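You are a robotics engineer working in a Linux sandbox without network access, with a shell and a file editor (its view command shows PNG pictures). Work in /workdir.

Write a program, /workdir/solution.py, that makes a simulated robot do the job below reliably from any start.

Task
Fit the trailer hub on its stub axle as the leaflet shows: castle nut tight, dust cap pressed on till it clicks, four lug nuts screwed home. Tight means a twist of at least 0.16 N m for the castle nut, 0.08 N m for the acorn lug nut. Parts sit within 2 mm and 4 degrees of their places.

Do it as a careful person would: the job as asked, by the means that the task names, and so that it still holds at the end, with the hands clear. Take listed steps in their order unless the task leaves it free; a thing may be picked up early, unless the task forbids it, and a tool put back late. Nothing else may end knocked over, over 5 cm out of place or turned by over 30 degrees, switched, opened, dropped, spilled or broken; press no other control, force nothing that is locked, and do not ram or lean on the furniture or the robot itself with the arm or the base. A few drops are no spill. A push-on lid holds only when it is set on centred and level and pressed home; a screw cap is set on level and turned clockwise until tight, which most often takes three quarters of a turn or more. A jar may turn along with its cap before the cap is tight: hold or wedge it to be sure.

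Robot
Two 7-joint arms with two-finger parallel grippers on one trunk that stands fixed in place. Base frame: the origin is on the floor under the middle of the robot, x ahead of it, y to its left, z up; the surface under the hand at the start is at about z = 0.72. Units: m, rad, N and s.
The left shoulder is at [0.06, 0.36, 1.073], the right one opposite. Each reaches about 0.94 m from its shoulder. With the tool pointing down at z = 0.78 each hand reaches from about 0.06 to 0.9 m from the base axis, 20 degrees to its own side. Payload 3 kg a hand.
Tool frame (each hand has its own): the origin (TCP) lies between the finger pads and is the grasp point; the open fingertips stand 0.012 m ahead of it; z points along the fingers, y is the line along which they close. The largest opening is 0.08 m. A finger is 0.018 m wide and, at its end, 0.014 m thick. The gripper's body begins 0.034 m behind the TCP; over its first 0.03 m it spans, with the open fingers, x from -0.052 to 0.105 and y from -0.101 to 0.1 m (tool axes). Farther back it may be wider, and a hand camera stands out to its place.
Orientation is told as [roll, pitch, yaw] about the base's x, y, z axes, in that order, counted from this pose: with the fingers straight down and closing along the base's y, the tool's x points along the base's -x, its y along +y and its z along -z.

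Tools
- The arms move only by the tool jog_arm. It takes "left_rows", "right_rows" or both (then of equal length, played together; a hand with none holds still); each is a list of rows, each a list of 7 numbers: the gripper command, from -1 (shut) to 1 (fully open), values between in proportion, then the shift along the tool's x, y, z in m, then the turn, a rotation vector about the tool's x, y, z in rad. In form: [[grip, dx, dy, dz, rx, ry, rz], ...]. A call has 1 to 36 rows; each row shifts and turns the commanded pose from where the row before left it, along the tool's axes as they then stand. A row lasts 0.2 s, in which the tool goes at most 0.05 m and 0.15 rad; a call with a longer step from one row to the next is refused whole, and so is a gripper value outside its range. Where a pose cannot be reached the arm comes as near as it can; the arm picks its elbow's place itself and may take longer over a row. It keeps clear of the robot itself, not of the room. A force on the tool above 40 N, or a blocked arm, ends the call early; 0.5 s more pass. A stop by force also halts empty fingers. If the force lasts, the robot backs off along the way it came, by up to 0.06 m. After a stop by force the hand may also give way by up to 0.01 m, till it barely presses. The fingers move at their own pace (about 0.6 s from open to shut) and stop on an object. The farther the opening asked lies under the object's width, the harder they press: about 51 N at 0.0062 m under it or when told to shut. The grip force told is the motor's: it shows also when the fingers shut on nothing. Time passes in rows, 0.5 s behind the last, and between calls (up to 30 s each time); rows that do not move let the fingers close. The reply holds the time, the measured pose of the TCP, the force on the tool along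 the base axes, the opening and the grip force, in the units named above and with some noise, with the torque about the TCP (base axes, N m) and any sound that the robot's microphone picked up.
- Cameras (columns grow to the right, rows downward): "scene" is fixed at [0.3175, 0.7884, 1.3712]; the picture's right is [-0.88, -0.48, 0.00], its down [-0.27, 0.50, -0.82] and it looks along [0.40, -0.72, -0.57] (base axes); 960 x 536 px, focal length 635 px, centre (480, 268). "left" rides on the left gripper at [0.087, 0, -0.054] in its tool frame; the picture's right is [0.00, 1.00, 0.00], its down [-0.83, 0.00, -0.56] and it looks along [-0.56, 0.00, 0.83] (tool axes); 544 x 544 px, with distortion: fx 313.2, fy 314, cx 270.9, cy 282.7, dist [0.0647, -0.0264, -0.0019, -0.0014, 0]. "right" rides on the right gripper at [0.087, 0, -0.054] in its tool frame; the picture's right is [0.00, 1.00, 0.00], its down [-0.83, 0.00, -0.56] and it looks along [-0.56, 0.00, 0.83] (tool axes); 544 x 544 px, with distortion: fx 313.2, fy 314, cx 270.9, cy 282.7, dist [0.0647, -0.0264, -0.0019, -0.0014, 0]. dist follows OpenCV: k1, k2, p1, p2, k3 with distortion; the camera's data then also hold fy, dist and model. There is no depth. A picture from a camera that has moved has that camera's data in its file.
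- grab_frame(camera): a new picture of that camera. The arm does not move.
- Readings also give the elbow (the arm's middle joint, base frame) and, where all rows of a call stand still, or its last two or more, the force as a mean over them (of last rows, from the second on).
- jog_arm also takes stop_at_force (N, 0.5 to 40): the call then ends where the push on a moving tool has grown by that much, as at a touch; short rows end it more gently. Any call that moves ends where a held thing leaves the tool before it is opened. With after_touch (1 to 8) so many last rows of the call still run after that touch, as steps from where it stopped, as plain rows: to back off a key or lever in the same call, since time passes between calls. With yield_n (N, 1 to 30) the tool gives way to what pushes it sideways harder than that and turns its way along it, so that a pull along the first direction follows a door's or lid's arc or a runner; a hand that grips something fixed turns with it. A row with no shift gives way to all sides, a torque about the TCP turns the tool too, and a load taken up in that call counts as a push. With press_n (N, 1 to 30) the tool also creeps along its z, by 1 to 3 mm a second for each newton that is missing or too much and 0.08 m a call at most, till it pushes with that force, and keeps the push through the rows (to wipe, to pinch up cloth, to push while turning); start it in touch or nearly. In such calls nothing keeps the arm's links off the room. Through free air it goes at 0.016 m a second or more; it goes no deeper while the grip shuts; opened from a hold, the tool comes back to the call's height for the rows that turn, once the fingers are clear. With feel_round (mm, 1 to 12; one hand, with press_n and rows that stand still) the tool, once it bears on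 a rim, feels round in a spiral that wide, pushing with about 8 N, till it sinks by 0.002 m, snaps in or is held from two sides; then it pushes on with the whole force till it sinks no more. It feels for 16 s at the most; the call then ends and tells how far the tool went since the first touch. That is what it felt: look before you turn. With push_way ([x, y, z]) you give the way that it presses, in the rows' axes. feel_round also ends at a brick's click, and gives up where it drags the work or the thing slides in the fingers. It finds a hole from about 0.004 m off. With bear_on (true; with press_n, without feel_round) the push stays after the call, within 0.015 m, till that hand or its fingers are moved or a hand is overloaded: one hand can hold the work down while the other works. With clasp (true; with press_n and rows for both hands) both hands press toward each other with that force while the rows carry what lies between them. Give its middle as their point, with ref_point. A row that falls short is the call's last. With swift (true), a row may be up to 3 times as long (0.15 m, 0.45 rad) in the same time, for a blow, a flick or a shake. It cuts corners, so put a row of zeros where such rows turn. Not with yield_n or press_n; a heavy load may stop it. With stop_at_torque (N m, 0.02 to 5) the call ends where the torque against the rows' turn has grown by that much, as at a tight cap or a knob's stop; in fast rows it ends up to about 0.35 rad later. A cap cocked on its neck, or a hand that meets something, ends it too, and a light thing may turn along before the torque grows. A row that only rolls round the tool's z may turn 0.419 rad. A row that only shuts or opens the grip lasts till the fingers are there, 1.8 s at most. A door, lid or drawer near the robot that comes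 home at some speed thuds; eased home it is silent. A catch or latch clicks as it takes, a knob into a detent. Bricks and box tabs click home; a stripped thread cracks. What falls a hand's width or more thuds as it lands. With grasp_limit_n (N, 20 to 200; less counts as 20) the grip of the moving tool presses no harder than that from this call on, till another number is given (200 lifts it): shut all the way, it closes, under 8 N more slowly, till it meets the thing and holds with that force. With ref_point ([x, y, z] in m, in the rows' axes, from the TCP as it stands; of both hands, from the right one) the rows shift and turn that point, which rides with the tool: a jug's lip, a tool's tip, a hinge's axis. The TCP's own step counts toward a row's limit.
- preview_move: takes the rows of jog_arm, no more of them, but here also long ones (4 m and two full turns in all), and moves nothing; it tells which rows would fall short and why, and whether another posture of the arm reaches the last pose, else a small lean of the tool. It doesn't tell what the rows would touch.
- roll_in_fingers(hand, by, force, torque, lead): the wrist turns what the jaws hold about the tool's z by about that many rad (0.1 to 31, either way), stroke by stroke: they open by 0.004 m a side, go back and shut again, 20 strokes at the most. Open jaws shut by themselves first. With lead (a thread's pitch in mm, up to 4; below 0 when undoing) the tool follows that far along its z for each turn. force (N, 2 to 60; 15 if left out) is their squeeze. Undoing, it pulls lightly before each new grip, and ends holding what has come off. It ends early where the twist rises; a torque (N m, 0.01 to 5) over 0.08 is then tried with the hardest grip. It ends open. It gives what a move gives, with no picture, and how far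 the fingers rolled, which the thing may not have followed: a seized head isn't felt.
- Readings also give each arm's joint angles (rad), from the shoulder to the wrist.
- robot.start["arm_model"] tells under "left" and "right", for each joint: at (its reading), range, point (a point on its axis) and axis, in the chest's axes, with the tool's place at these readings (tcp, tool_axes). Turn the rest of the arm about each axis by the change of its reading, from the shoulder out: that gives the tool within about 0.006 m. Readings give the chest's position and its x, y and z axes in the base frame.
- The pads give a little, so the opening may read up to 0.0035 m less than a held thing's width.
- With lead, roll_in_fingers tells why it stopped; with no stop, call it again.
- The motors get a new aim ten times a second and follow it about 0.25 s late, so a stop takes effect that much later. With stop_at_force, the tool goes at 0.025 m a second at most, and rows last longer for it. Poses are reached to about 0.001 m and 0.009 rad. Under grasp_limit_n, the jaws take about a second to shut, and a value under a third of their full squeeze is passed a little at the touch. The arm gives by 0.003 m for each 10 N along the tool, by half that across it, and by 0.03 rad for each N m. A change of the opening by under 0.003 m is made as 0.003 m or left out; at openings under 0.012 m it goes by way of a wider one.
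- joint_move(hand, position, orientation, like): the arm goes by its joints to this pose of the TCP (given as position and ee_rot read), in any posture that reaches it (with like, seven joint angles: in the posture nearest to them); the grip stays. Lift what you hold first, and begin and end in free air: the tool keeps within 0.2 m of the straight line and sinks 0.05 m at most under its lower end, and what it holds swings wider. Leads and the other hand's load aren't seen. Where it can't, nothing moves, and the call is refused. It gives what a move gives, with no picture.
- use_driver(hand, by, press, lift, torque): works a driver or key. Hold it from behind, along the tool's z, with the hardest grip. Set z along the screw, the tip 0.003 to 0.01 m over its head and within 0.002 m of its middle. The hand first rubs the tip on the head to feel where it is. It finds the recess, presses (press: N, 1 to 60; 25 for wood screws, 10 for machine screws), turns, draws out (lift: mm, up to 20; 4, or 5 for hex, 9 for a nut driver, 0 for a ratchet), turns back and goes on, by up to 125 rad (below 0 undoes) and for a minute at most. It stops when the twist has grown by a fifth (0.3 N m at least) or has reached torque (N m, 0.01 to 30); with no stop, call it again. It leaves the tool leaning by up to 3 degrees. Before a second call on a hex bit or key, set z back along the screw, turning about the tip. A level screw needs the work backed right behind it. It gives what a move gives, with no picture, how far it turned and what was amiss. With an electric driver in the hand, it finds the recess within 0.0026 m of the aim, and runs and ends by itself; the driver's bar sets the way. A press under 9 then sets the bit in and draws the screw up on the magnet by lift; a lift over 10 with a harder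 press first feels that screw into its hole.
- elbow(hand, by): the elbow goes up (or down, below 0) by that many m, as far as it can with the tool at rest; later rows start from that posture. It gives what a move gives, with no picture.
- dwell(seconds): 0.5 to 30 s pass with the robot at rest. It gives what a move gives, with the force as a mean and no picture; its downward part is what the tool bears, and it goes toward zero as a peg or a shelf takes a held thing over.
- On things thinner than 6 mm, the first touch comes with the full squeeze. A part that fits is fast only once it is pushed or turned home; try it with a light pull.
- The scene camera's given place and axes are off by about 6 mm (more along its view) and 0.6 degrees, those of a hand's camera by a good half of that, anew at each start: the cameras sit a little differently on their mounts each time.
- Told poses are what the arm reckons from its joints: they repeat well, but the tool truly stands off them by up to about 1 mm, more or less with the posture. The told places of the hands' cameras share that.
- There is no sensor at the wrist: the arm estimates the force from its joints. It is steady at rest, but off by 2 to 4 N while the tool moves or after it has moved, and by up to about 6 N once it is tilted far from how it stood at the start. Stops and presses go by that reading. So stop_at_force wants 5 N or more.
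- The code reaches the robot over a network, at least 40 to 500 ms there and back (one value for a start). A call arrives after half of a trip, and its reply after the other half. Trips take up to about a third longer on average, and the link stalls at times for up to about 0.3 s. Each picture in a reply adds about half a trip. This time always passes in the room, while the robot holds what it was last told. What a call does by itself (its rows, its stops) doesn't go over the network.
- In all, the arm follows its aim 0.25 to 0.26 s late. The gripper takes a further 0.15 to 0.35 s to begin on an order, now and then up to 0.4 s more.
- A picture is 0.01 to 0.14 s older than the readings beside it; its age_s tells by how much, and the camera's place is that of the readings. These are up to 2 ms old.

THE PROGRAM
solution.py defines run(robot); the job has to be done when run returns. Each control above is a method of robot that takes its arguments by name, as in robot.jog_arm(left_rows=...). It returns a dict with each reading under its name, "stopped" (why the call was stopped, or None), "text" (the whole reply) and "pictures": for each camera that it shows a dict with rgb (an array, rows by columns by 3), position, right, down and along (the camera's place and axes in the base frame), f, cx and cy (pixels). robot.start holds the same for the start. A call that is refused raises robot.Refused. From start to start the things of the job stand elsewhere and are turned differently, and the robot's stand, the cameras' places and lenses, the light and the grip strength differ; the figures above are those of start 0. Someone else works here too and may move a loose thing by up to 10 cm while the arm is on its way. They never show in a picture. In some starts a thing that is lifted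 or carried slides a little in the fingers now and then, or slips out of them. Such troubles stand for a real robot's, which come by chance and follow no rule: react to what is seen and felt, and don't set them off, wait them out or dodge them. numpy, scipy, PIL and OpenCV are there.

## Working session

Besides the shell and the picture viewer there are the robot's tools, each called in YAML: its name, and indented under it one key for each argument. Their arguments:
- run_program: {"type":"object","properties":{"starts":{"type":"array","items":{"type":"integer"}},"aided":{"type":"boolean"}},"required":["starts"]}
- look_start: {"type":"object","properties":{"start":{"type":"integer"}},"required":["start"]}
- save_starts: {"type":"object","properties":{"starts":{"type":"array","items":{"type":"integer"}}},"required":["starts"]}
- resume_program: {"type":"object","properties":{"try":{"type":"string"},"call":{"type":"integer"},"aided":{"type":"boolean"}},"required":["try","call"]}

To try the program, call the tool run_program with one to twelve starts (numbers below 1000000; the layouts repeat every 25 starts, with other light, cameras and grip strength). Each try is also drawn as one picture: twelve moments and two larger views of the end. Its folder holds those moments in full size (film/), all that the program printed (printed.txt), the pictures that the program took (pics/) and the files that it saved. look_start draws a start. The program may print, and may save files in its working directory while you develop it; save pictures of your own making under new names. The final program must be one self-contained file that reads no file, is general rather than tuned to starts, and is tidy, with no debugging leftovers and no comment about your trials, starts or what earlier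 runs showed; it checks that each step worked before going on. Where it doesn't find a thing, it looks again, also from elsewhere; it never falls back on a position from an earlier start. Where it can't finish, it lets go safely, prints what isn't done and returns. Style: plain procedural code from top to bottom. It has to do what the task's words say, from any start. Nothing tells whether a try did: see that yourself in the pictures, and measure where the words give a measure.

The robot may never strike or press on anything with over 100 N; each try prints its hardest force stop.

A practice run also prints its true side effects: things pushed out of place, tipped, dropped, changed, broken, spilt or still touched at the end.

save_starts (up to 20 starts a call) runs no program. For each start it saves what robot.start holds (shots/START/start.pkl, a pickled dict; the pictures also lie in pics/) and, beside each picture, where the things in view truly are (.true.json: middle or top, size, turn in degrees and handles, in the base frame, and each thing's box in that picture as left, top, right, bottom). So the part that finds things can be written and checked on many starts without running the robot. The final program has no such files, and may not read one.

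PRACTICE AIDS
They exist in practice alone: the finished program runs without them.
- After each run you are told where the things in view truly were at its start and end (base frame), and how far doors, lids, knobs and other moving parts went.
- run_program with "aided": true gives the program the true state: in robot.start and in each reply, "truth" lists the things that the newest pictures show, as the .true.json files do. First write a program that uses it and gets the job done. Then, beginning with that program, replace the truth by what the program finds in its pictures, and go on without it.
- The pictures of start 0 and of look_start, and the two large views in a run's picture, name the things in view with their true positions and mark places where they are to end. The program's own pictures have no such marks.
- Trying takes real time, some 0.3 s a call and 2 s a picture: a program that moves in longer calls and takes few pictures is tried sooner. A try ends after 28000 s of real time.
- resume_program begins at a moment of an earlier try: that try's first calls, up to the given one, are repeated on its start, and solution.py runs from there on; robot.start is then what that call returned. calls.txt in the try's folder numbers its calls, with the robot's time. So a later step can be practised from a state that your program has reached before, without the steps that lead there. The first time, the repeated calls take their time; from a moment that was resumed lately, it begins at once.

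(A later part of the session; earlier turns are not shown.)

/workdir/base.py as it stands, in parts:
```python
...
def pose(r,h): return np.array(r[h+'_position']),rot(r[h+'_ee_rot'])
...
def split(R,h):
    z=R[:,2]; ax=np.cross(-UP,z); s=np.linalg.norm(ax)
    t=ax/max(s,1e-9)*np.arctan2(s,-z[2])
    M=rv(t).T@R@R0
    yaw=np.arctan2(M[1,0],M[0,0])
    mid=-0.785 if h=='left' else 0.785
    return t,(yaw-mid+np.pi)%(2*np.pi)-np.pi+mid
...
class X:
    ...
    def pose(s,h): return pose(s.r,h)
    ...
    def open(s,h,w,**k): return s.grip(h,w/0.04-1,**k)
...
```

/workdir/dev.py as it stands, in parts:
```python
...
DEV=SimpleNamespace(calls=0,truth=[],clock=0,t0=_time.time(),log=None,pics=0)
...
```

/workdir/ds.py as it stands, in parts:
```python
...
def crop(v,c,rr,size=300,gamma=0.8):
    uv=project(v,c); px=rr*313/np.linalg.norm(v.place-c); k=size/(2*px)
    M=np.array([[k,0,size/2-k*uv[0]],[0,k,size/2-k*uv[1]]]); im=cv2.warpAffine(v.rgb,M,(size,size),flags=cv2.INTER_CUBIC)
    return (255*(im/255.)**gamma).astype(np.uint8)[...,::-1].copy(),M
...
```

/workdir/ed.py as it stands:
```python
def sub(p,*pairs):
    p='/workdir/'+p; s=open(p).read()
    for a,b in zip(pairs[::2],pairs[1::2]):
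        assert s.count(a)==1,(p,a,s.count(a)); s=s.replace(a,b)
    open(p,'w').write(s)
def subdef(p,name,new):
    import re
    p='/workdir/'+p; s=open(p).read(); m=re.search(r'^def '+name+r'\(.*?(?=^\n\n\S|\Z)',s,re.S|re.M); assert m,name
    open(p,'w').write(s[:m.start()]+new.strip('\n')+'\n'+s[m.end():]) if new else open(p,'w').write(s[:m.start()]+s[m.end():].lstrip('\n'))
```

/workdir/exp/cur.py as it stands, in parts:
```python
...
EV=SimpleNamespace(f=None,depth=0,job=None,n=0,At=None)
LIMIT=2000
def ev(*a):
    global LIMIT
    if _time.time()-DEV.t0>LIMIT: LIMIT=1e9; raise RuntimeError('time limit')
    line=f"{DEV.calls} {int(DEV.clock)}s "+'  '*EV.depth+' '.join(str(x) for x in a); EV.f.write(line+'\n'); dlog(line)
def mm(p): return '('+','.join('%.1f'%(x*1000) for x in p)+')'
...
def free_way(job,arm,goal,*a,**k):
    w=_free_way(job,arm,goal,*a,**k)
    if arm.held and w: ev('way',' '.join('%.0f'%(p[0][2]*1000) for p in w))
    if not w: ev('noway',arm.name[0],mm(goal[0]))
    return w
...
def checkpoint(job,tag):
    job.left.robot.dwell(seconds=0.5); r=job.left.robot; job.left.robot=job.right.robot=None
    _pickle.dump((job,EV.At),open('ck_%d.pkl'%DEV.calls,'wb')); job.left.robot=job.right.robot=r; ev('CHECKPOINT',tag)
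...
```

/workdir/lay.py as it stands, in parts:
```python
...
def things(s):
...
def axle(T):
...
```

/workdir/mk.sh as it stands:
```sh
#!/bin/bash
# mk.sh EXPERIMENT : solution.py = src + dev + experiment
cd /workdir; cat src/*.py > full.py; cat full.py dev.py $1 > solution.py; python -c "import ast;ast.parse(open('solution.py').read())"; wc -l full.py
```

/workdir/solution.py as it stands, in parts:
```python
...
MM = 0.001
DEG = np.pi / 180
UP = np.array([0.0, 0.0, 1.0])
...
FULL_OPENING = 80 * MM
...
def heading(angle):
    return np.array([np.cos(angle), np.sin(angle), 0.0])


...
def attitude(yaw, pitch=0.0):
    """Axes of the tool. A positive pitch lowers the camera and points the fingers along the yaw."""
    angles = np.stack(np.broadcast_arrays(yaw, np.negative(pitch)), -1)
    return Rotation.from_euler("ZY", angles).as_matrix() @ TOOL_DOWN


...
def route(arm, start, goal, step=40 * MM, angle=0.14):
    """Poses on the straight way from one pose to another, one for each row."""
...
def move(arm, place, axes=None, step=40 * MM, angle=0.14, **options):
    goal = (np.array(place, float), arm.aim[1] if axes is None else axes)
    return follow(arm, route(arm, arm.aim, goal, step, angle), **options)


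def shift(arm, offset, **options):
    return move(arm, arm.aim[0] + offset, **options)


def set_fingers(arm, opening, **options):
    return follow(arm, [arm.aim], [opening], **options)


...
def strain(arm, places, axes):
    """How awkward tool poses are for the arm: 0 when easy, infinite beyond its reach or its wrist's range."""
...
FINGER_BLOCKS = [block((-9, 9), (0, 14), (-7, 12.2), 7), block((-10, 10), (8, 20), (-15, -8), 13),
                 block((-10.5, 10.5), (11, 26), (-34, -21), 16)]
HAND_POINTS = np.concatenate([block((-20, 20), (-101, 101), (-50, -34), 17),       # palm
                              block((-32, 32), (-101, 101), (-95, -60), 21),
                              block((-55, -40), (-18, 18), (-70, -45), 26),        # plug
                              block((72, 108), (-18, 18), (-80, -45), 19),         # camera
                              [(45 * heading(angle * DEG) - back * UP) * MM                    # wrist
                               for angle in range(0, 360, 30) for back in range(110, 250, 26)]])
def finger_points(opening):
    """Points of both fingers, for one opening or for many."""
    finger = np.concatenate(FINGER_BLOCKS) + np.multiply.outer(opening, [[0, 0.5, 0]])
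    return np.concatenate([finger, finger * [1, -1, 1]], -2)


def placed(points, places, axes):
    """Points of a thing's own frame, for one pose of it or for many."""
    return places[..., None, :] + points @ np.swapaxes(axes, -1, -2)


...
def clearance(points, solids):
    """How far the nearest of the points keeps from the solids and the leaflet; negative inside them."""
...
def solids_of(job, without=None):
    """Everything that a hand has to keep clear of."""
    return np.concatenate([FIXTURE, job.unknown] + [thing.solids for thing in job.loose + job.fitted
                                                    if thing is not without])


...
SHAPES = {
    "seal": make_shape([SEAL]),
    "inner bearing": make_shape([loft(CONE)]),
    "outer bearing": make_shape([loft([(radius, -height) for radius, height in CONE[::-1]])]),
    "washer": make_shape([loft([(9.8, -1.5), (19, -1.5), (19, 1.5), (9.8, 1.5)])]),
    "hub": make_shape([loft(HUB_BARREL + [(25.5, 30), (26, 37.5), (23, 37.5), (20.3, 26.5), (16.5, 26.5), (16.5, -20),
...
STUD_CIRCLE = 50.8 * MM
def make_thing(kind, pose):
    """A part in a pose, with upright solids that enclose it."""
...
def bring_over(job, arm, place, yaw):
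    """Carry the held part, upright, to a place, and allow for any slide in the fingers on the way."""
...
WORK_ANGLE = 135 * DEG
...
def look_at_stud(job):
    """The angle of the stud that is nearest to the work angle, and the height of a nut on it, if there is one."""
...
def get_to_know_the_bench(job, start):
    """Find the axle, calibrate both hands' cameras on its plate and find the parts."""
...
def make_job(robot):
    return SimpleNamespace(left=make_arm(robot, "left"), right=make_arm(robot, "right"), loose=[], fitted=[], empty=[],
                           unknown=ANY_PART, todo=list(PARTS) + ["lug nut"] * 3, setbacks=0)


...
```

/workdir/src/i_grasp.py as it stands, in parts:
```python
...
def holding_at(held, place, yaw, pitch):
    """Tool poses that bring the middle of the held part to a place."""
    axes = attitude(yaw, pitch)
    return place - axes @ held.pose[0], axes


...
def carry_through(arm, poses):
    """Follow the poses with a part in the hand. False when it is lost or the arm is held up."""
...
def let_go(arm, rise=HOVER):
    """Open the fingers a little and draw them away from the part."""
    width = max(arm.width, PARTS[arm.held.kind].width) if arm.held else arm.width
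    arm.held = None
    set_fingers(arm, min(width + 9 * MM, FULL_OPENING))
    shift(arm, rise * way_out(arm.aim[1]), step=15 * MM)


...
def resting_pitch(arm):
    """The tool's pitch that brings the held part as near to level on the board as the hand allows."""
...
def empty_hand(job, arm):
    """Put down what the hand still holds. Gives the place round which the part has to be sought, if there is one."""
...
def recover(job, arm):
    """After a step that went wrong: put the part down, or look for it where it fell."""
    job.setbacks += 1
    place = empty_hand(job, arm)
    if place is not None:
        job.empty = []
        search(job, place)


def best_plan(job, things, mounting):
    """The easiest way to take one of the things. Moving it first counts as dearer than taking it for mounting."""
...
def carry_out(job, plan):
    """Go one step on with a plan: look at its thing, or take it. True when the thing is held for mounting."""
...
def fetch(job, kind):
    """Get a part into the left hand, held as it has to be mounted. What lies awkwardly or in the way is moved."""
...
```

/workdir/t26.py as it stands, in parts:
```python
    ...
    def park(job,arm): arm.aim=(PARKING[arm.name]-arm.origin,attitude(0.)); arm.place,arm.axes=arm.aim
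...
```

run_program:
  starts: [200,203,204,206,208,209,210,211]
  aided: false

```text
start 200: the program ran to its end; ended at 1970 s after 1017 calls; force stops 0; side effects: none; picture: runs/046_start200/film.png
truly, at the start (base frame, m): grease seal middle [0.66, 0.335, 0.743], turned -90.0 degrees; taper bearing middle [0.66, 0.415, 0.747], turned -90.0 degrees; taper bearing middle [0.66, 0.005, 0.747], turned -90.0 degrees; alloy trailer hub middle [0.767, 0.431, 0.77], turned 88.0 degrees; spindle washer middle [0.66, -0.075, 0.741], turned -90.0 degrees; castle nut middle [0.754, -0.161, 0.739], turned -112.0 degrees; dust cap middle [0.833, -0.142, 0.75], turned 135.0 degrees; acorn lug nut middle [0.874, 0.171, 0.742], turned 5.0 degrees; acorn lug nut middle [0.746, -0.083, 0.742], turned -153.0 degrees; acorn lug nut middle [0.661, 0.181, 0.742], turned -85.0 degrees; acorn lug nut middle [0.643, 0.076, 0.742], turned 53.0 degrees; stub axle middle [0.765, 0.17, 0.795], turned -90.0 degrees; trailer hub board middle [0.755, 0.17, 0.734], turned -90.0 degrees
truly, at the end (base frame, m): alloy trailer hub middle [0.765, 0.168, 0.801], turned -179.0 degrees; dust cap middle [0.765, 0.168, 0.85], turned -73.0 degrees; acorn lug nut middle [0.729, 0.132, 0.81], turned 135.0 degrees; acorn lug nut middle [0.728, 0.204, 0.81], turned 43.0 degrees; acorn lug nut middle [0.801, 0.133, 0.81], turned -134.0 degrees; acorn lug nut middle [0.8, 0.204, 0.81], turned -45.0 degrees
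The hub is fitted.

start 203: the program ran to its end; ended at 2075 s after 1240 calls; force stops 0; side effects: none; picture: runs/046_start203/film.png
truly, at the start (base frame, m): grease seal middle [0.71, 0.285, 0.743], turned -90.0 degrees; taper bearing middle [0.71, 0.365, 0.747], turned -90.0 degrees; taper bearing middle [0.71, -0.045, 0.747], turned -90.0 degrees; alloy trailer hub middle [0.82, 0.289, 0.77], turned -51.0 degrees; spindle washer middle [0.71, -0.125, 0.741], turned -90.0 degrees; castle nut middle [0.641, 0.038, 0.739], turned -123.0 degrees; dust cap middle [0.624, -0.208, 0.747], turned 4.0 degrees; acorn lug nut middle [0.694, 0.111, 0.742], turned 12.0 degrees; acorn lug nut middle [0.907, -0.123, 0.742], turned -75.0 degrees; acorn lug nut middle [0.653, -0.031, 0.742], turned -113.0 degrees; acorn lug nut middle [0.77, -0.229, 0.742], turned 106.0 degrees; stub axle middle [0.815, 0.12, 0.795], turned -90.0 degrees; trailer hub board middle [0.805, 0.12, 0.734], turned -90.0 degrees
truly, at the end (base frame, m): alloy trailer hub middle [0.815, 0.119, 0.801], turned 89.0 degrees; dust cap middle [0.815, 0.119, 0.85], turned -82.0 degrees; acorn lug nut middle [0.779, 0.155, 0.81], turned 38.0 degrees; acorn lug nut middle [0.778, 0.084, 0.81], turned 136.0 degrees; acorn lug nut middle [0.85, 0.082, 0.81], turned -135.0 degrees
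The hub is fitted.

start 204: the program ran to its end; ended at 1609 s after 877 calls; force stops 0; side effects: none; picture: runs/046_start204/film.png
truly, at the start (base frame, m): grease seal middle [0.66, 0.385, 0.743], turned -90.0 degrees; taper bearing middle [0.66, 0.465, 0.747], turned -90.0 degrees; taper bearing middle [0.66, 0.055, 0.747], turned -90.0 degrees; alloy trailer hub middle [0.786, 0.487, 0.77], turned 35.0 degrees; spindle washer middle [0.66, -0.025, 0.741], turned -90.0 degrees; castle nut middle [0.852, -0.059, 0.739], turned 83.0 degrees; dust cap middle [0.574, 0.189, 0.747], turned 51.0 degrees; acorn lug nut middle [0.576, -0.155, 0.731], turned 71.0 degrees; acorn lug nut middle [0.812, 0.1, 0.742], turned 11.0 degrees; acorn lug nut middle [0.706, -0.07, 0.742], turned -101.0 degrees; acorn lug nut middle [0.663, 0.263, 0.742], turned -66.0 degrees
truly, at the end (base frame, m): alloy trailer hub middle [0.765, 0.217, 0.801], turned 180.0 degrees; dust cap middle [0.765, 0.217, 0.85], turned 132.0 degrees; acorn lug nut middle [0.729, 0.253, 0.81], turned 44.0 degrees; acorn lug nut middle [0.801, 0.181, 0.81], turned -136.0 degrees; acorn lug nut middle [0.801, 0.253, 0.81], turned -47.0 degrees; acorn lug nut middle [0.729, 0.182, 0.81], turned 135.0 degrees; stub axle middle [0.766, 0.218, 0.795], turned -90.0 degrees
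The hub is fitted.

start 206: the program ran to its end; ended at 2010 s after 1118 calls; force stops 0; side effects: none; picture: runs/046_start206/film.png
truly, at the start (base frame, m): grease seal middle [0.66, 0.335, 0.743], turned -90.0 degrees; taper bearing middle [0.66, 0.415, 0.747], turned -90.0 degrees; taper bearing middle [0.66, 0.005, 0.747], turned -90.0 degrees; alloy trailer hub middle [0.783, 0.426, 0.77], turned 167.0 degrees; spindle washer middle [0.66, -0.075, 0.741], turned -90.0 degrees; castle nut middle [0.863, -0.154, 0.739], turned -21.0 degrees; dust cap middle [0.727, -0.087, 0.75], turned 10.0 degrees; acorn lug nut middle [0.897, 0.197, 0.742], turned 124.0 degrees; acorn lug nut middle [0.648, 0.142, 0.742], turned 87.0 degrees; acorn lug nut middle [0.569, 0.005, 0.73], turned -126.0 degrees; acorn lug nut middle [0.787, -0.187, 0.742], turned 144.0 degrees; stub axle middle [0.765, 0.17, 0.795], turned -90.0 degrees; trailer hub board middle [0.755, 0.17, 0.734], turned -90.0 degrees
truly, at the end (base frame, m): alloy trailer hub middle [0.764, 0.168, 0.801], turned -91.0 degrees; dust cap middle [0.764, 0.168, 0.85], turned 144.0 degrees; acorn lug nut middle [0.728, 0.132, 0.81], turned 124.0 degrees; acorn lug nut middle [0.801, 0.203, 0.81], turned -45.0 degrees; acorn lug nut middle [0.729, 0.204, 0.81], turned -17.0 degrees
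The hub is fitted.

start 208: the program ran to its end; ended at 1930 s after 1004 calls; force stops 0; side effects: none; picture: runs/046_start208/film.png
truly, at the start (base frame, m): grease seal middle [0.66, 0.335, 0.743], turned -90.0 degrees; taper bearing middle [0.66, 0.415, 0.747], turned -90.0 degrees; taper bearing middle [0.66, 0.005, 0.747], turned -90.0 degrees; alloy trailer hub middle [0.787, 0.446, 0.77], turned 103.0 degrees; spindle washer middle [0.66, -0.075, 0.741], turned -90.0 degrees; castle nut middle [0.895, -0.11, 0.739], turned -85.0 degrees; dust cap middle [0.622, 0.142, 0.75], turned -8.0 degrees; acorn lug nut middle [0.69, -0.212, 0.73], turned -129.0 degrees; acorn lug nut middle [0.845, -0.223, 0.73], turned -74.0 degrees; acorn lug nut middle [0.611, -0.046, 0.742], turned -136.0 degrees; acorn lug nut middle [0.871, 0.282, 0.742], turned 151.0 degrees
truly, at the end (base frame, m): alloy trailer hub middle [0.765, 0.169, 0.801], turned -91.0 degrees; dust cap middle [0.765, 0.169, 0.85], turned 115.0 degrees; acorn lug nut middle [0.73, 0.206, 0.81], turned -30.0 degrees; acorn lug nut middle [0.802, 0.204, 0.81], turned 74.0 degrees; acorn lug nut middle [0.8, 0.132, 0.81], turned -137.0 degrees; acorn lug nut middle [0.728, 0.134, 0.81], turned 134.0 degrees
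The hub is fitted.

start 209: the program ran to its end; ended at 2337 s after 1076 calls; force stops 0; side effects: none; picture: runs/046_start209/film.png
truly, at the start (base frame, m): grease seal middle [0.66, 0.185, 0.743], turned -90.0 degrees; taper bearing middle [0.66, 0.265, 0.747], turned -90.0 degrees; taper bearing middle [0.66, -0.145, 0.747], turned -90.0 degrees; alloy trailer hub middle [0.779, 0.177, 0.77], turned 84.0 degrees; spindle washer middle [0.66, -0.225, 0.741], turned -90.0 degrees; castle nut middle [0.598, -0.182, 0.739], turned -47.0 degrees; dust cap middle [0.606, -0.307, 0.75], turned -105.0 degrees; acorn lug nut middle [0.82, -0.116, 0.742], turned -101.0 degrees; acorn lug nut middle [0.71, -0.108, 0.742], turned -168.0 degrees; acorn lug nut middle [0.852, -0.314, 0.742], turned 31.0 degrees; acorn lug nut middle [0.858, -0.209, 0.742], turned -54.0 degrees; stub axle middle [0.765, 0.02, 0.795], turned -90.0 degrees
truly, at the end (base frame, m): alloy trailer hub middle [0.765, 0.019, 0.801], turned -91.0 degrees; dust cap middle [0.765, 0.019, 0.85], turned 89.0 degrees; acorn lug nut middle [0.73, 0.055, 0.81], turned 43.0 degrees; acorn lug nut middle [0.728, -0.016, 0.81], turned -166.0 degrees; acorn lug nut middle [0.8, -0.018, 0.81], turned -135.0 degrees; acorn lug nut middle [0.801, 0.054, 0.81], turned -48.0 degrees
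The hub is fitted.

start 210: the program ran to its end; ended at 2474 s after 1071 calls; force stops 0; side effects: none; picture: runs/046_start210/film.png
truly, at the start (base frame, m): grease seal middle [0.66, 0.235, 0.743], turned -90.0 degrees; taper bearing middle [0.66, 0.315, 0.747], turned -90.0 degrees; taper bearing middle [0.66, -0.095, 0.747], turned -90.0 degrees; alloy trailer hub middle [0.832, 0.347, 0.77], turned -23.0 degrees; spindle washer middle [0.66, -0.175, 0.741], turned -90.0 degrees; castle nut middle [0.723, -0.138, 0.739], turned -100.0 degrees; dust cap middle [0.616, -0.313, 0.745], turned -46.0 degrees; acorn lug nut middle [0.804, 0.246, 0.742], turned -42.0 degrees; acorn lug nut middle [0.643, -0.004, 0.742], turned 80.0 degrees; acorn lug nut middle [0.894, -0.135, 0.742], turned -77.0 degrees; acorn lug nut middle [0.823, -0.074, 0.742], turned 28.0 degrees; stub axle middle [0.765, 0.07, 0.795], turned -90.0 degrees
truly, at the end (base frame, m): alloy trailer hub middle [0.764, 0.068, 0.801], turned 89.0 degrees; dust cap middle [0.764, 0.068, 0.85], turned 150.0 degrees; acorn lug nut middle [0.728, 0.033, 0.81], turned 133.0 degrees; acorn lug nut middle [0.8, 0.032, 0.81], turned -137.0 degrees; acorn lug nut middle [0.729, 0.105, 0.81], turned 44.0 degrees; acorn lug nut middle [0.801, 0.104, 0.81], turned 134.0 degrees
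The hub is fitted.

start 211: the program ran to its end; ended at 1744 s after 904 calls; force stops 0; side effects: none; picture: runs/046_start211/film.png
truly, at the start (base frame, m): grease seal middle [0.66, 0.185, 0.743], turned -90.0 degrees; taper bearing middle [0.66, 0.265, 0.747], turned -90.0 degrees; taper bearing middle [0.66, -0.145, 0.747], turned -90.0 degrees; alloy trailer hub middle [0.792, 0.184, 0.77], turned -177.0 degrees; spindle washer middle [0.66, -0.225, 0.741], turned -90.0 degrees; castle nut middle [0.763, -0.302, 0.739], turned -151.0 degrees; dust cap middle [0.621, -0.068, 0.75], turned -112.0 degrees; acorn lug nut middle [0.725, -0.105, 0.742], turned 42.0 degrees; acorn lug nut middle [0.61, -0.324, 0.742], turned -137.0 degrees; acorn lug nut middle [0.828, -0.281, 0.742], turned 8.0 degrees; acorn lug nut middle [0.895, -0.173, 0.742], turned 107.0 degrees; stub axle middle [0.765, 0.02, 0.795], turned -90.0 degrees; trailer hub board middle [0.755, 0.02, 0.734], turned -90.0 degrees
truly, at the end (base frame, m): alloy trailer hub middle [0.764, 0.019, 0.801], turned 0.0 degrees; dust cap middle [0.764, 0.019, 0.85], turned 81.0 degrees; acorn lug nut middle [0.728, -0.017, 0.81], turned 133.0 degrees; acorn lug nut middle [0.8, -0.017, 0.81], turned -136.0 degrees; acorn lug nut middle [0.8, 0.054, 0.81], turned -47.0 degrees; acorn lug nut middle [0.729, 0.055, 0.81], turned 44.0 degrees
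The hub is fitted.
```

```bash
cd /workdir; ls runs/046_start203 runs/046_start203/film; ls runs/046_start203/pics | tail -6; ls runs/046_start206/pics | tail -6; tail -5 runs/046_start203/calls.txt; du -sh runs/046_start203
```

```text
runs/046_start203:
calls.txt
film
film.png
pics
printed.txt
solution.py

runs/046_start203/film:
00_0s.png
01_58s.png
02_109s.png
03_219s.png
04_335s.png
05_511s.png
06_704s.png
07_927s.png
08_1146s.png
09_1414s.png
10_1744s.png
11_2075s.png
922_left.json
922_left.png
928_left.json
928_left.png
930_left.json
930_left.png
946_left.json
946_left.png
950_left.json
950_left.png
953_left.json
953_left.png
1227 2066.4 s preview_move
1228 2069.0 s jog_arm
1229 2069.1 s grab_frame
1230 2072.9 s jog_arm
1231 2075.2 s joint_move
79M	runs/046_start203
```

```bash
cd /workdir && cat > last.py <<'E'
import sys,glob,re
from PIL import Image,ImageDraw
rows=[]
for d in sys.argv[1:]:
    d=glob.glob(f'runs/*_start{d}')[-1]
    fs=sorted(glob.glob(d+'/pics/*_left.png'),key=lambda f:int(f.split('/')[-1].split('_')[0]))[-3:]
    ims=[Image.open(f).convert('RGB').crop((92,72,452,432)) for f in fs]
    sc=Image.open(sorted(glob.glob(d+'/film/*.png'))[-1]).convert('RGB'); ims.append(sc.resize((645,360)))
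    row=Image.new('RGB',(1725,360)); x=0
    for im in ims: row.paste(im,(x,0)); x+=im.width
    ImageDraw.Draw(row).text((4,4),d,fill='yellow'); rows.append(row)
out=Image.new('RGB',(1725,360*len(rows)))
for i,r in enumerate(rows): out.paste(r,(0,360*i))
out.save('v/a.png')
E
python last.py 203 206
```

```text
(no output)
```

View /workdir/v/a.png

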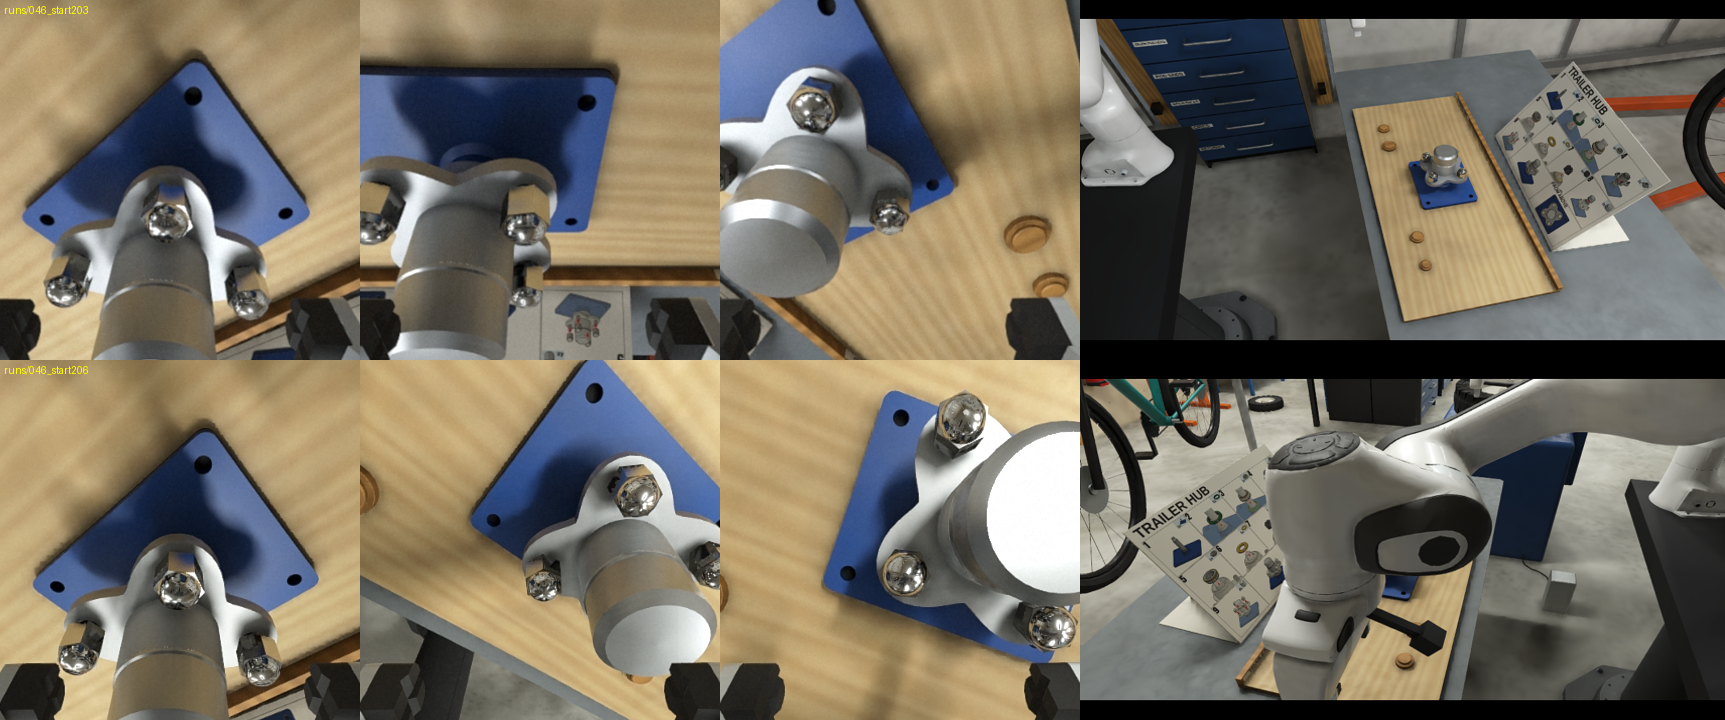

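```bash
cd /workdir && python - <<'E'
import glob
from PIL import Image,ImageDraw
d='runs/046_start206'
fs=sorted(glob.glob(d+'/pics/*_left.png'),key=lambda f:int(f.split('/')[-1].split('_')[0]))
print(len(fs),[f.split('/')[-1][:-9] for f in fs[-24:]])
fs=fs[-21:-3]
out=Image.new('RGB',(6*280,3*280))
for i,f in enumerate(fs):
    im=Image.open(f).convert('RGB').resize((280,280)); ImageDraw.Draw(im).text((4,4),f.split('/')[-1],fill='red'); out.paste(im,(i%6*280,i//6*280))
out.save('v/a.png')
E
```

```text
163 ['1019', '1022', '1025', '1036', '1039', '1042', '1045', '1048', '1051', '1054', '1066', '1069', '1072', '1075', '1081', '1093', '1096', '1099', '1157', '1160', '1163', '1174', '1177', '1180']
```

View /workdir/v/a.png

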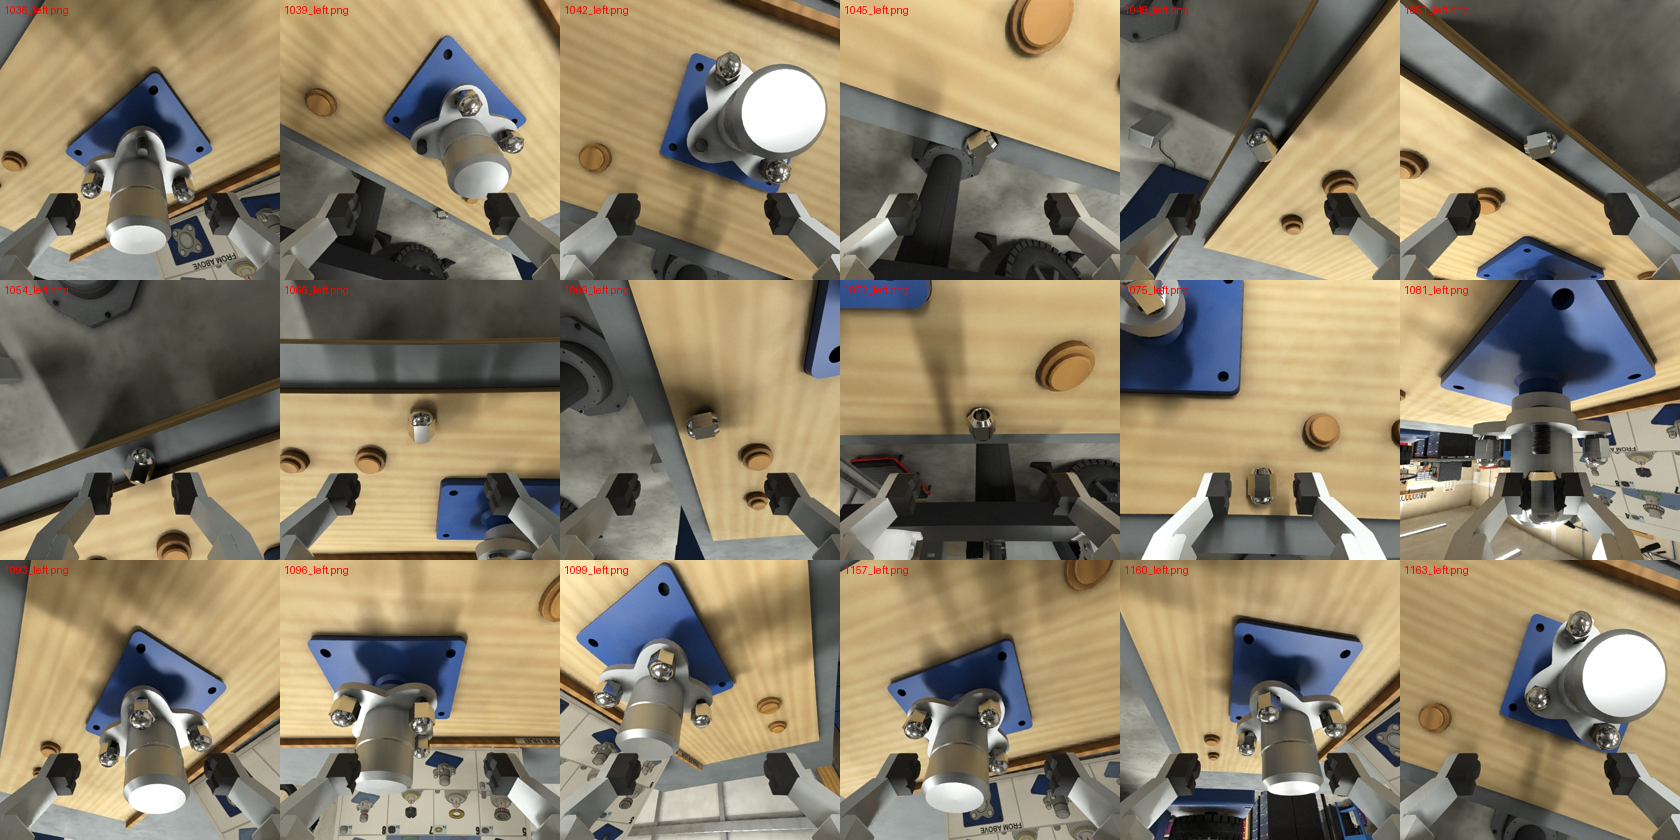

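```bash
cd /workdir && cat exp/drop_only.py; echo ----; cat exp/lab.py | head -40; echo ----; cat dev.py; ls shots | head -50 | tr '\n' ' '; cat lay.py | head -20
```

```text
MAX_SEARCHES=6; LIMIT=5000
DROPS={}; RNG=None; _carry=carry_through
def carry_through(arm,poses):
    global RNG
    RNG=RNG or np.random.default_rng(int(abs(arm.robot.start['left_position'][0])*1e4)); k=arm.held.kind
    if len(poses)>7 and DROPS.get(k,0)<(4 if k=='lug nut' else 1) and RNG.random()<0.7 and (k!='lug nut' or len(EV.job.fitted)==7):
        DROPS[k]=DROPS.get(k,0)+1; n=int(len(poses)*RNG.random()**0.7); o=arm.opening; P=(poses+poses[-1:]*3)[:n+3]
        follow(arm,P,[o]*max(n-1,0)+[arm.width+10*MM]*(len(P)-max(n-1,0))); set_fingers(arm,o); robot=arm.robot; robot.grab_frame(camera='scene'); snap(arm)
        ev('DROPPED',k,n,'of',len(poses),mm(arm.place),tr(k,arm.place)); return False
    return _carry(arm,poses)
_make_job=make_job
def make_job(robot):
    EV.job=_make_job(robot); return EV.job
def screw_home(*a): raise RuntimeError('first nut is on')
----
def lab(robot,ck):
    robot=Spy(robot); EV.f=open('ev.txt','w',buffering=1); _os.makedirs('views',exist_ok=True)
    job,EV.At=_pickle.load(open('/workdir/runs/'+ck,'rb')); job.left.robot=job.right.robot=robot
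    for a in (job.left,job.right):
        take_reading(a,robot.dwell(seconds=0.5)); a.aim=(a.place,a.axes); a.opening=a.width
    EV.job=job
    return job,job.left
def T(name,cam='left'):
    arm=EV.job.left; arm.robot.grab_frame(camera=cam); t=true(name,arm.place+arm.origin); return np.array(t['centre'])-EV.At,t['tilt']
def go(arm,p,A=None,**k):
    for _ in range(3):
        if move(arm,p,A,**k) or 'left the tool' not in arm.stopped: break
----
# appended to experiments only
import time as _time, pickle as _pickle, os as _os
np.set_printoptions(precision=4,suppress=True,linewidth=220)
DEV=SimpleNamespace(calls=0,truth=[],clock=0,t0=_time.time(),log=None,pics=0)
class Spy:
    def __init__(s,robot):
        s.r=robot; s.start=robot.start; s.Refused=robot.Refused; DEV.log=open('log.txt','w',buffering=1); s.note(robot.start)
    def note(s,q):
        t=q.get('truth')
        if t: DEV.truth=t['things'] if isinstance(t,dict) else t
    def __getattr__(s,n):
        def f(**k):
            q=getattr(s.r,n)(**k); DEV.calls+=1; s.note(q)
            h='right' if 'right_rows' in k or k.get('hand')=='right' else 'left'
            if 'clock' in q and h+'_position' in q:
                DEV.clock=q['clock']; DEV.last=q
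                ex=[l for l in q['text'].split('\n') if not l.startswith(('stops so far','left_','right_','clock','chest','left joints allow','right joints allow','stopped'))]
                DEV.log.write(f"{DEV.calls} {q['clock']} {n} {h[0]} n={len(k.get(h+'_rows',[]))} { {a:b for a,b in k.items() if 'rows' not in a and a!='hand'} or ''} p{q[h+'_position']} r{q[h+'_ee_rot']} F{q[h+'_force']} T{q[h+'_ft_torque']} w{q[h+'_width']} g{q[h+'_grip_force']} q{q[h+'_joint angles']} {q['stopped'] or ''} {ex or ''}\n")
            else: DEV.log.write(f"{DEV.calls} {n} {k.get('camera','')} {q['text'][:300] if n=='preview_move' else ''}\n")
            return q
        return f
def dlog(*a): DEV.log.write('# '+' '.join(str(x) for x in a)+'\n')
def dprint(*a): print(DEV.calls,int(DEV.clock),*a); dlog(*a)
def true(name,near):
    L=[t for t in DEV.truth if name in t['name']]
    return min(L,key=lambda t:np.linalg.norm(np.array(t['centre'])-near)) if L else None
def tstr(name,near):
    t=true(name,near); return f"{name} {t['centre']} y{t['yaw']} t{t['tilt']}" if t else name+' -'
0 1 10 11 12 13 14 15 16 17 18 19 2 20 21 22 23 24 25 26 27 28 29 3 30 31 32 33 34 35 36 37 38 39 4 5 6 7 8 9 import json,sys
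def things(s):
    out=[]
    for ss in (s,s+25):
      for c in ('scene','left','right'):
        try: t=json.load(open(f'shots/{ss}/pics/000_{c}.true.json'))['things']
        except FileNotFoundError: continue
        for x in t:
            if not any(o['name']==x['name'] and sum(abs(a-b) for a,b in zip(o['centre'],x['centre']))<0.01 for o in out): out.append(x)
    return out
if __name__=='__main__':
  for s in range(25):
    T=things(s)
    print('==',s,len(T))
    print('   ', '; '.join(f"{x['name'].split()[-2][:4]}{x['name'].split()[-1][:3]} {x['centre'][0]:.3f},{x['centre'][1]:.3f},{x['centre'][2]:.3f} y{x['yaw']:.0f} t{x['tilt']}" for x in T if x['name'] not in('taper bearing','spindle washer','trailer hub board')))
def axle(T):
    for t in T:
        if 'stub' in t['name']: return t['centre'][:2]
    for t in T:
        if 'board' in t['name']: return [t['centre'][0]+0.01,t['centre'][1]]
```

```bash
cd /workdir && python - <<'E'
from lay import *
import numpy as np, cv2
im=np.full((560,1100,3),255,np.uint8); P=lambda x,y:(int(550-y*1100),int(250-x*1100))
cv2.rectangle(im,P(.16,.365),P(-.18,-.365),(0,120,200),1); cv2.rectangle(im,P(.07,.085),P(-.07,-.085),(200,0,0),1)
for y in (.165,.245,-.165,-.245): cv2.circle(im,P(-.105,y),22,(0,120,200),1)
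D=[]
for s in range(25):
    T=things(s); a=axle(T)
    if a is None: continue
    pts=[]
    for t in T:
        c={'acorn lug nut':(0,0,0),'castle nut':(0,0,255),'dust cap':(0,160,0),'alloy trailer hub':(255,0,255)}.get(t['name'])
        if c: x,y=t['centre'][0]-a[0],t['centre'][1]-a[1]; cv2.circle(im,P(x,y),5,c,-1 if t['tilt'] in(0,90) else 1); pts.append((x,y))
    p=np.array(pts); d=np.linalg.norm(p[:,None]-p,axis=2)+np.eye(len(p)); D.append(round(d.min()*1000))
print(sorted(D))
cv2.imwrite('v/a.png',im)
E
```

```text
[48, 53, 54, 57, 57, 63, 63, 68, 68, 70, 72, 73, 73, 77, 78, 78, 81, 82, 83, 91, 94, 100, 104, 116, 124]
```

View /workdir/v/a.png

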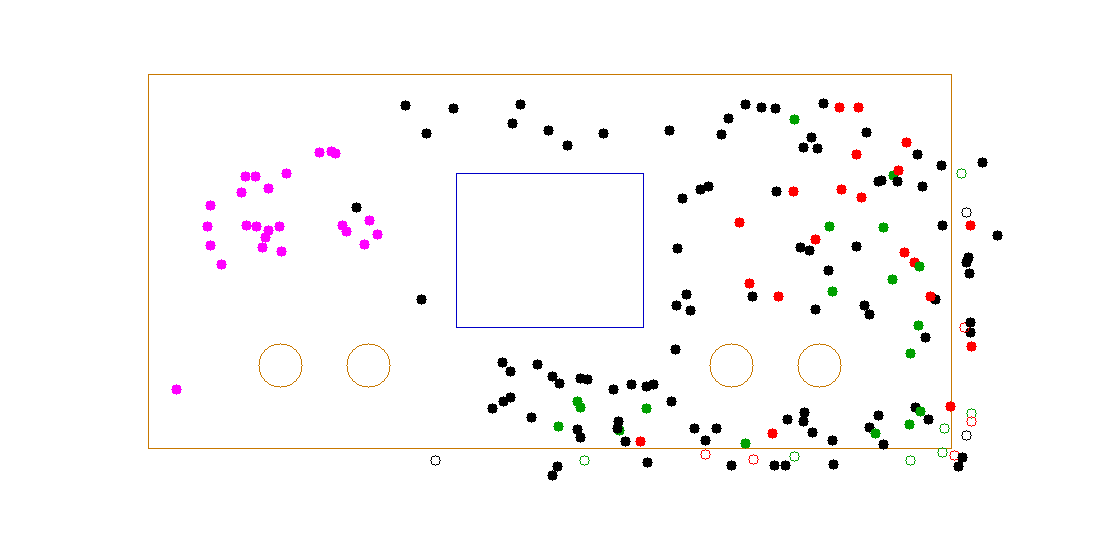

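```bash
cd /workdir && python - <<'E'
from ed import *
sub('src/i_grasp.py','''    job.setbacks += 1
    place = empty_hand(job, arm)
    if place is not None:
        job.empty = []
''','''    job.setbacks += 1
    held, place = arm.held, empty_hand(job, arm)
    if place is not None:
        print(f"The {held.kind} has left the hand; looking for it.")
        job.empty = []
''')
E
cat > exp/shuffle.py <<'E'
MAX_SEARCHES=8; LIMIT=12000
REGION={'hub':(-130,100,150,340),'castle nut':(-195,135,-385,-20),'dust cap':(-195,125,-385,0),'lug nut':(-195,135,-385,180)}
def random_drop(job, arm):
    held, shape, solids = arm.held, SHAPES[arm.held.kind], solids_of(job)
    pitch, height = resting_pitch(arm); x0,x1,y0,y1=REGION[held.kind]
    for _ in range(150):
        x,y=RNG.uniform(x0,x1)*MM,RNG.uniform(y0,y1)*MM
        if held.kind!='hub' and RNG.random()<0.12: x=RNG.uniform(-195,-178)*MM
        spot=np.array([x,y,height+2.5*MM+attitude(0.0,pitch)[2]@held.pose[0]])
        if clearance(spot[None]*[1,1,0],solids[2:])-(66*MM if held.kind=='hub' else shape.radius)<(2 if held.kind=='hub' else 9)*MM: continue
        for yaw in RNG.permutation(np.arange(0,360,30))*DEG+RNG.uniform(0,0.5):
            goal=holding_at(held,spot,yaw,pitch)
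            if strain(arm,*goal)>1 or clearance(placed(np.concatenate([HAND_POINTS,finger_points(arm.width+9*MM)[len(FINGER_BLOCKS[0]):]]),*goal),solids[2:])<2*MM: continue
            hover=(goal[0]+25*MM*UP,goal[1]); way=free_way(job,arm,hover,route(arm,hover,goal,10*MM))
            if way:
                if not carry_through(arm,way): return False
                move(arm,goal[0],step=5*MM,stop_at_force=6)
                job.loose.append(make_thing(held.kind,(spot,goal[1]@held.pose[1]))); job.loose[-1].moved=True
                let_go(arm); ev('SCATTERED',held.kind,mm(spot)); return True
    return False
_real=_run
def _run(robot):
    global RNG,set_down
    RNG=np.random.default_rng(int(abs(robot.start['left_position'][0])*1e4)+int(robot.start['pictures']['left']['rgb'].sum())%100000)
    job=make_job(robot); get_to_know_the_bench(job,robot.start); keep=set_down; set_down=random_drop
    for kind in ('hub','dust cap','castle nut','lug nut'):
        for _ in range(14 if kind=='lug nut' else 4):
            things=[t for t in job.loose if t.kind==kind and not getattr(t,'moved',False)]
            if things: carry_out(job,best_plan(job,things[:1],False))
    set_down=keep
    for arm in (job.left,job.right): set_fingers(arm,FULL_OPENING); park(job,arm)
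    robot.grab_frame(camera='scene'); robot.start=dict(robot.dwell(seconds=0.5),pictures=robot.start['pictures']); EV.searches=0
    ev('RESTART',*[t['name'].split()[-2]+mm(np.array(t['centre'])-EV.At)+'t%d'%t['tilt'] for t in DEV.truth if any(k in t['name'] for k in('nut','cap','alloy'))]); print('restart',DEV.calls,end='; ')
    _real(robot)
def fit_lug_nuts(job):
    checkpoint(job,'lugs'); arm=job.left
    hub=next(t for t in job.fitted if t.kind=='hub'); look_at_stud(job)
    for _ in range(10):
        if not job.todo: return True
        if not fetch(job,'lug nut'): return False
        if not bring_over(job,arm,STUD_CIRCLE*heading(WORK_ANGLE)+112*MM*UP,WORK_ANGLE-np.pi): recover(job,arm); continue
        shift(arm,[-0.1,0.1,0.08]); move(arm,[-0.33,0.3,0.2]); let_go(arm); job.todo.pop(); job.setbacks=0; ev('LUG DONE')
    return False
E
cat exp/main.py exp/shuffle.py > exp/cur.py; ./mk.sh exp/cur.py; grep -n "^_run=run\|_run(robot)" solution.py; cat t26.py | head -40
```

```text
1822 full.py
1963:_run=run; RESUME=None
1970:        else: _run(robot)
1994:def _run(robot):
# dry run of the handling logic on the 25 layouts: a fake robot that always gets where it is told
from t16 import *
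import full
def dry(s):
    job=make(s); job.todo=list(PARTS)+['lug nut']*3; job.empty=[]; log=[]
    def follow(arm,poses,openings=None,**o):
        if arm.held and len(poses)>1: H.append([p[0][2] for p in poses])
        arm.aim=poses[-1]; arm.place,arm.axes=arm.aim; arm.stopped=''
        arm.opening=(openings or [arm.opening])[-1]; arm.width=arm.opening if arm.opening>0.001 and not arm.held else PARTS[CUR[0]].width
        return True
    def park(job,arm): arm.aim=(PARKING[arm.name]-arm.origin,attitude(0.)); arm.place,arm.axes=arm.aim
    def inspect(job,arm,thing): thing.looked=arm; CUR[0]=thing.kind; arm.aim=(thing.pose[0]+[-0.02,0,0.07],attitude(yaw_middle(arm,thing.pose[0]))); arm.place,arm.axes=arm.aim; return thing
    H=[]; CUR=['seal']
    def set_down(job,arm):
        k=arm.held.kind; r=SD(job,arm); log.append(f"{k[0]}{arm.name[0].upper()}>"+('%.0f,%.0f'%tuple(job.loose[-1].pose[0][:2]*1000) if r else 'FAIL')); return r
    def pick_up(job,arm,thing,options):
        CUR[0]=thing.kind
        if options and options[0].cost>2: log.append('[%.1f]'%options[0].cost)
        return PU(job,arm,thing,options)
    vars(full).update(follow=follow,park=park,inspect=inspect,can_follow=lambda *a:True,see_held=lambda a:True,snap=lambda a:None,set_down=set_down,pick_up=pick_up,
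        refine=lambda sh,pose,*a,**k:SimpleNamespace(pose=pose,share=1),search=lambda *a,**k:log.append('SEARCH'))
    t0=time.time(); full.clear_behind_axle(job); log.append('|')
    for k in list(job.todo):
        if not full.fetch(job,k): log.append('NOFETCH '+k); break
        H.clear()
        if k=='lug nut': ok=full.bring_over(job,job.left,STUD_CIRCLE*heading(WORK_ANGLE)+0.1055*UP,WORK_ANGLE-np.pi)
        else: ok=full.bring_over(job,job.left,(AXLE_TOP+SHAPES[k].foot+0.012)*UP,CASTLE_YAW*(k=='castle nut'))
        h=np.concatenate(H)*1000 if H else np.zeros(1)
        log.append(f"{k[0]}:{(h>95).sum()}/{len(h)}^{h.max():.0f}"+('' if ok else 'NOWAY')); job.left.held=None; job.todo.pop(0)
        if k!='lug nut': job.fitted.append(make_thing(k,(PARTS[k].seat*UP,UPRIGHT)))
        if k=='dust cap': job.fitted[2].solids[3::2,4:]=0.012,0.1
        if V and k in('lug nut','dust cap'): print(np.int32(h))
    print(s,*log,'%.0fs'%(time.time()-t0),flush=True)
SD,PU=full.set_down,full.pick_up; V=len(sys.argv)>2
for s in ([int(x) for x in sys.argv[2:]] if V else range(25)[int(sys.argv[1])::2]): dry(s)
```

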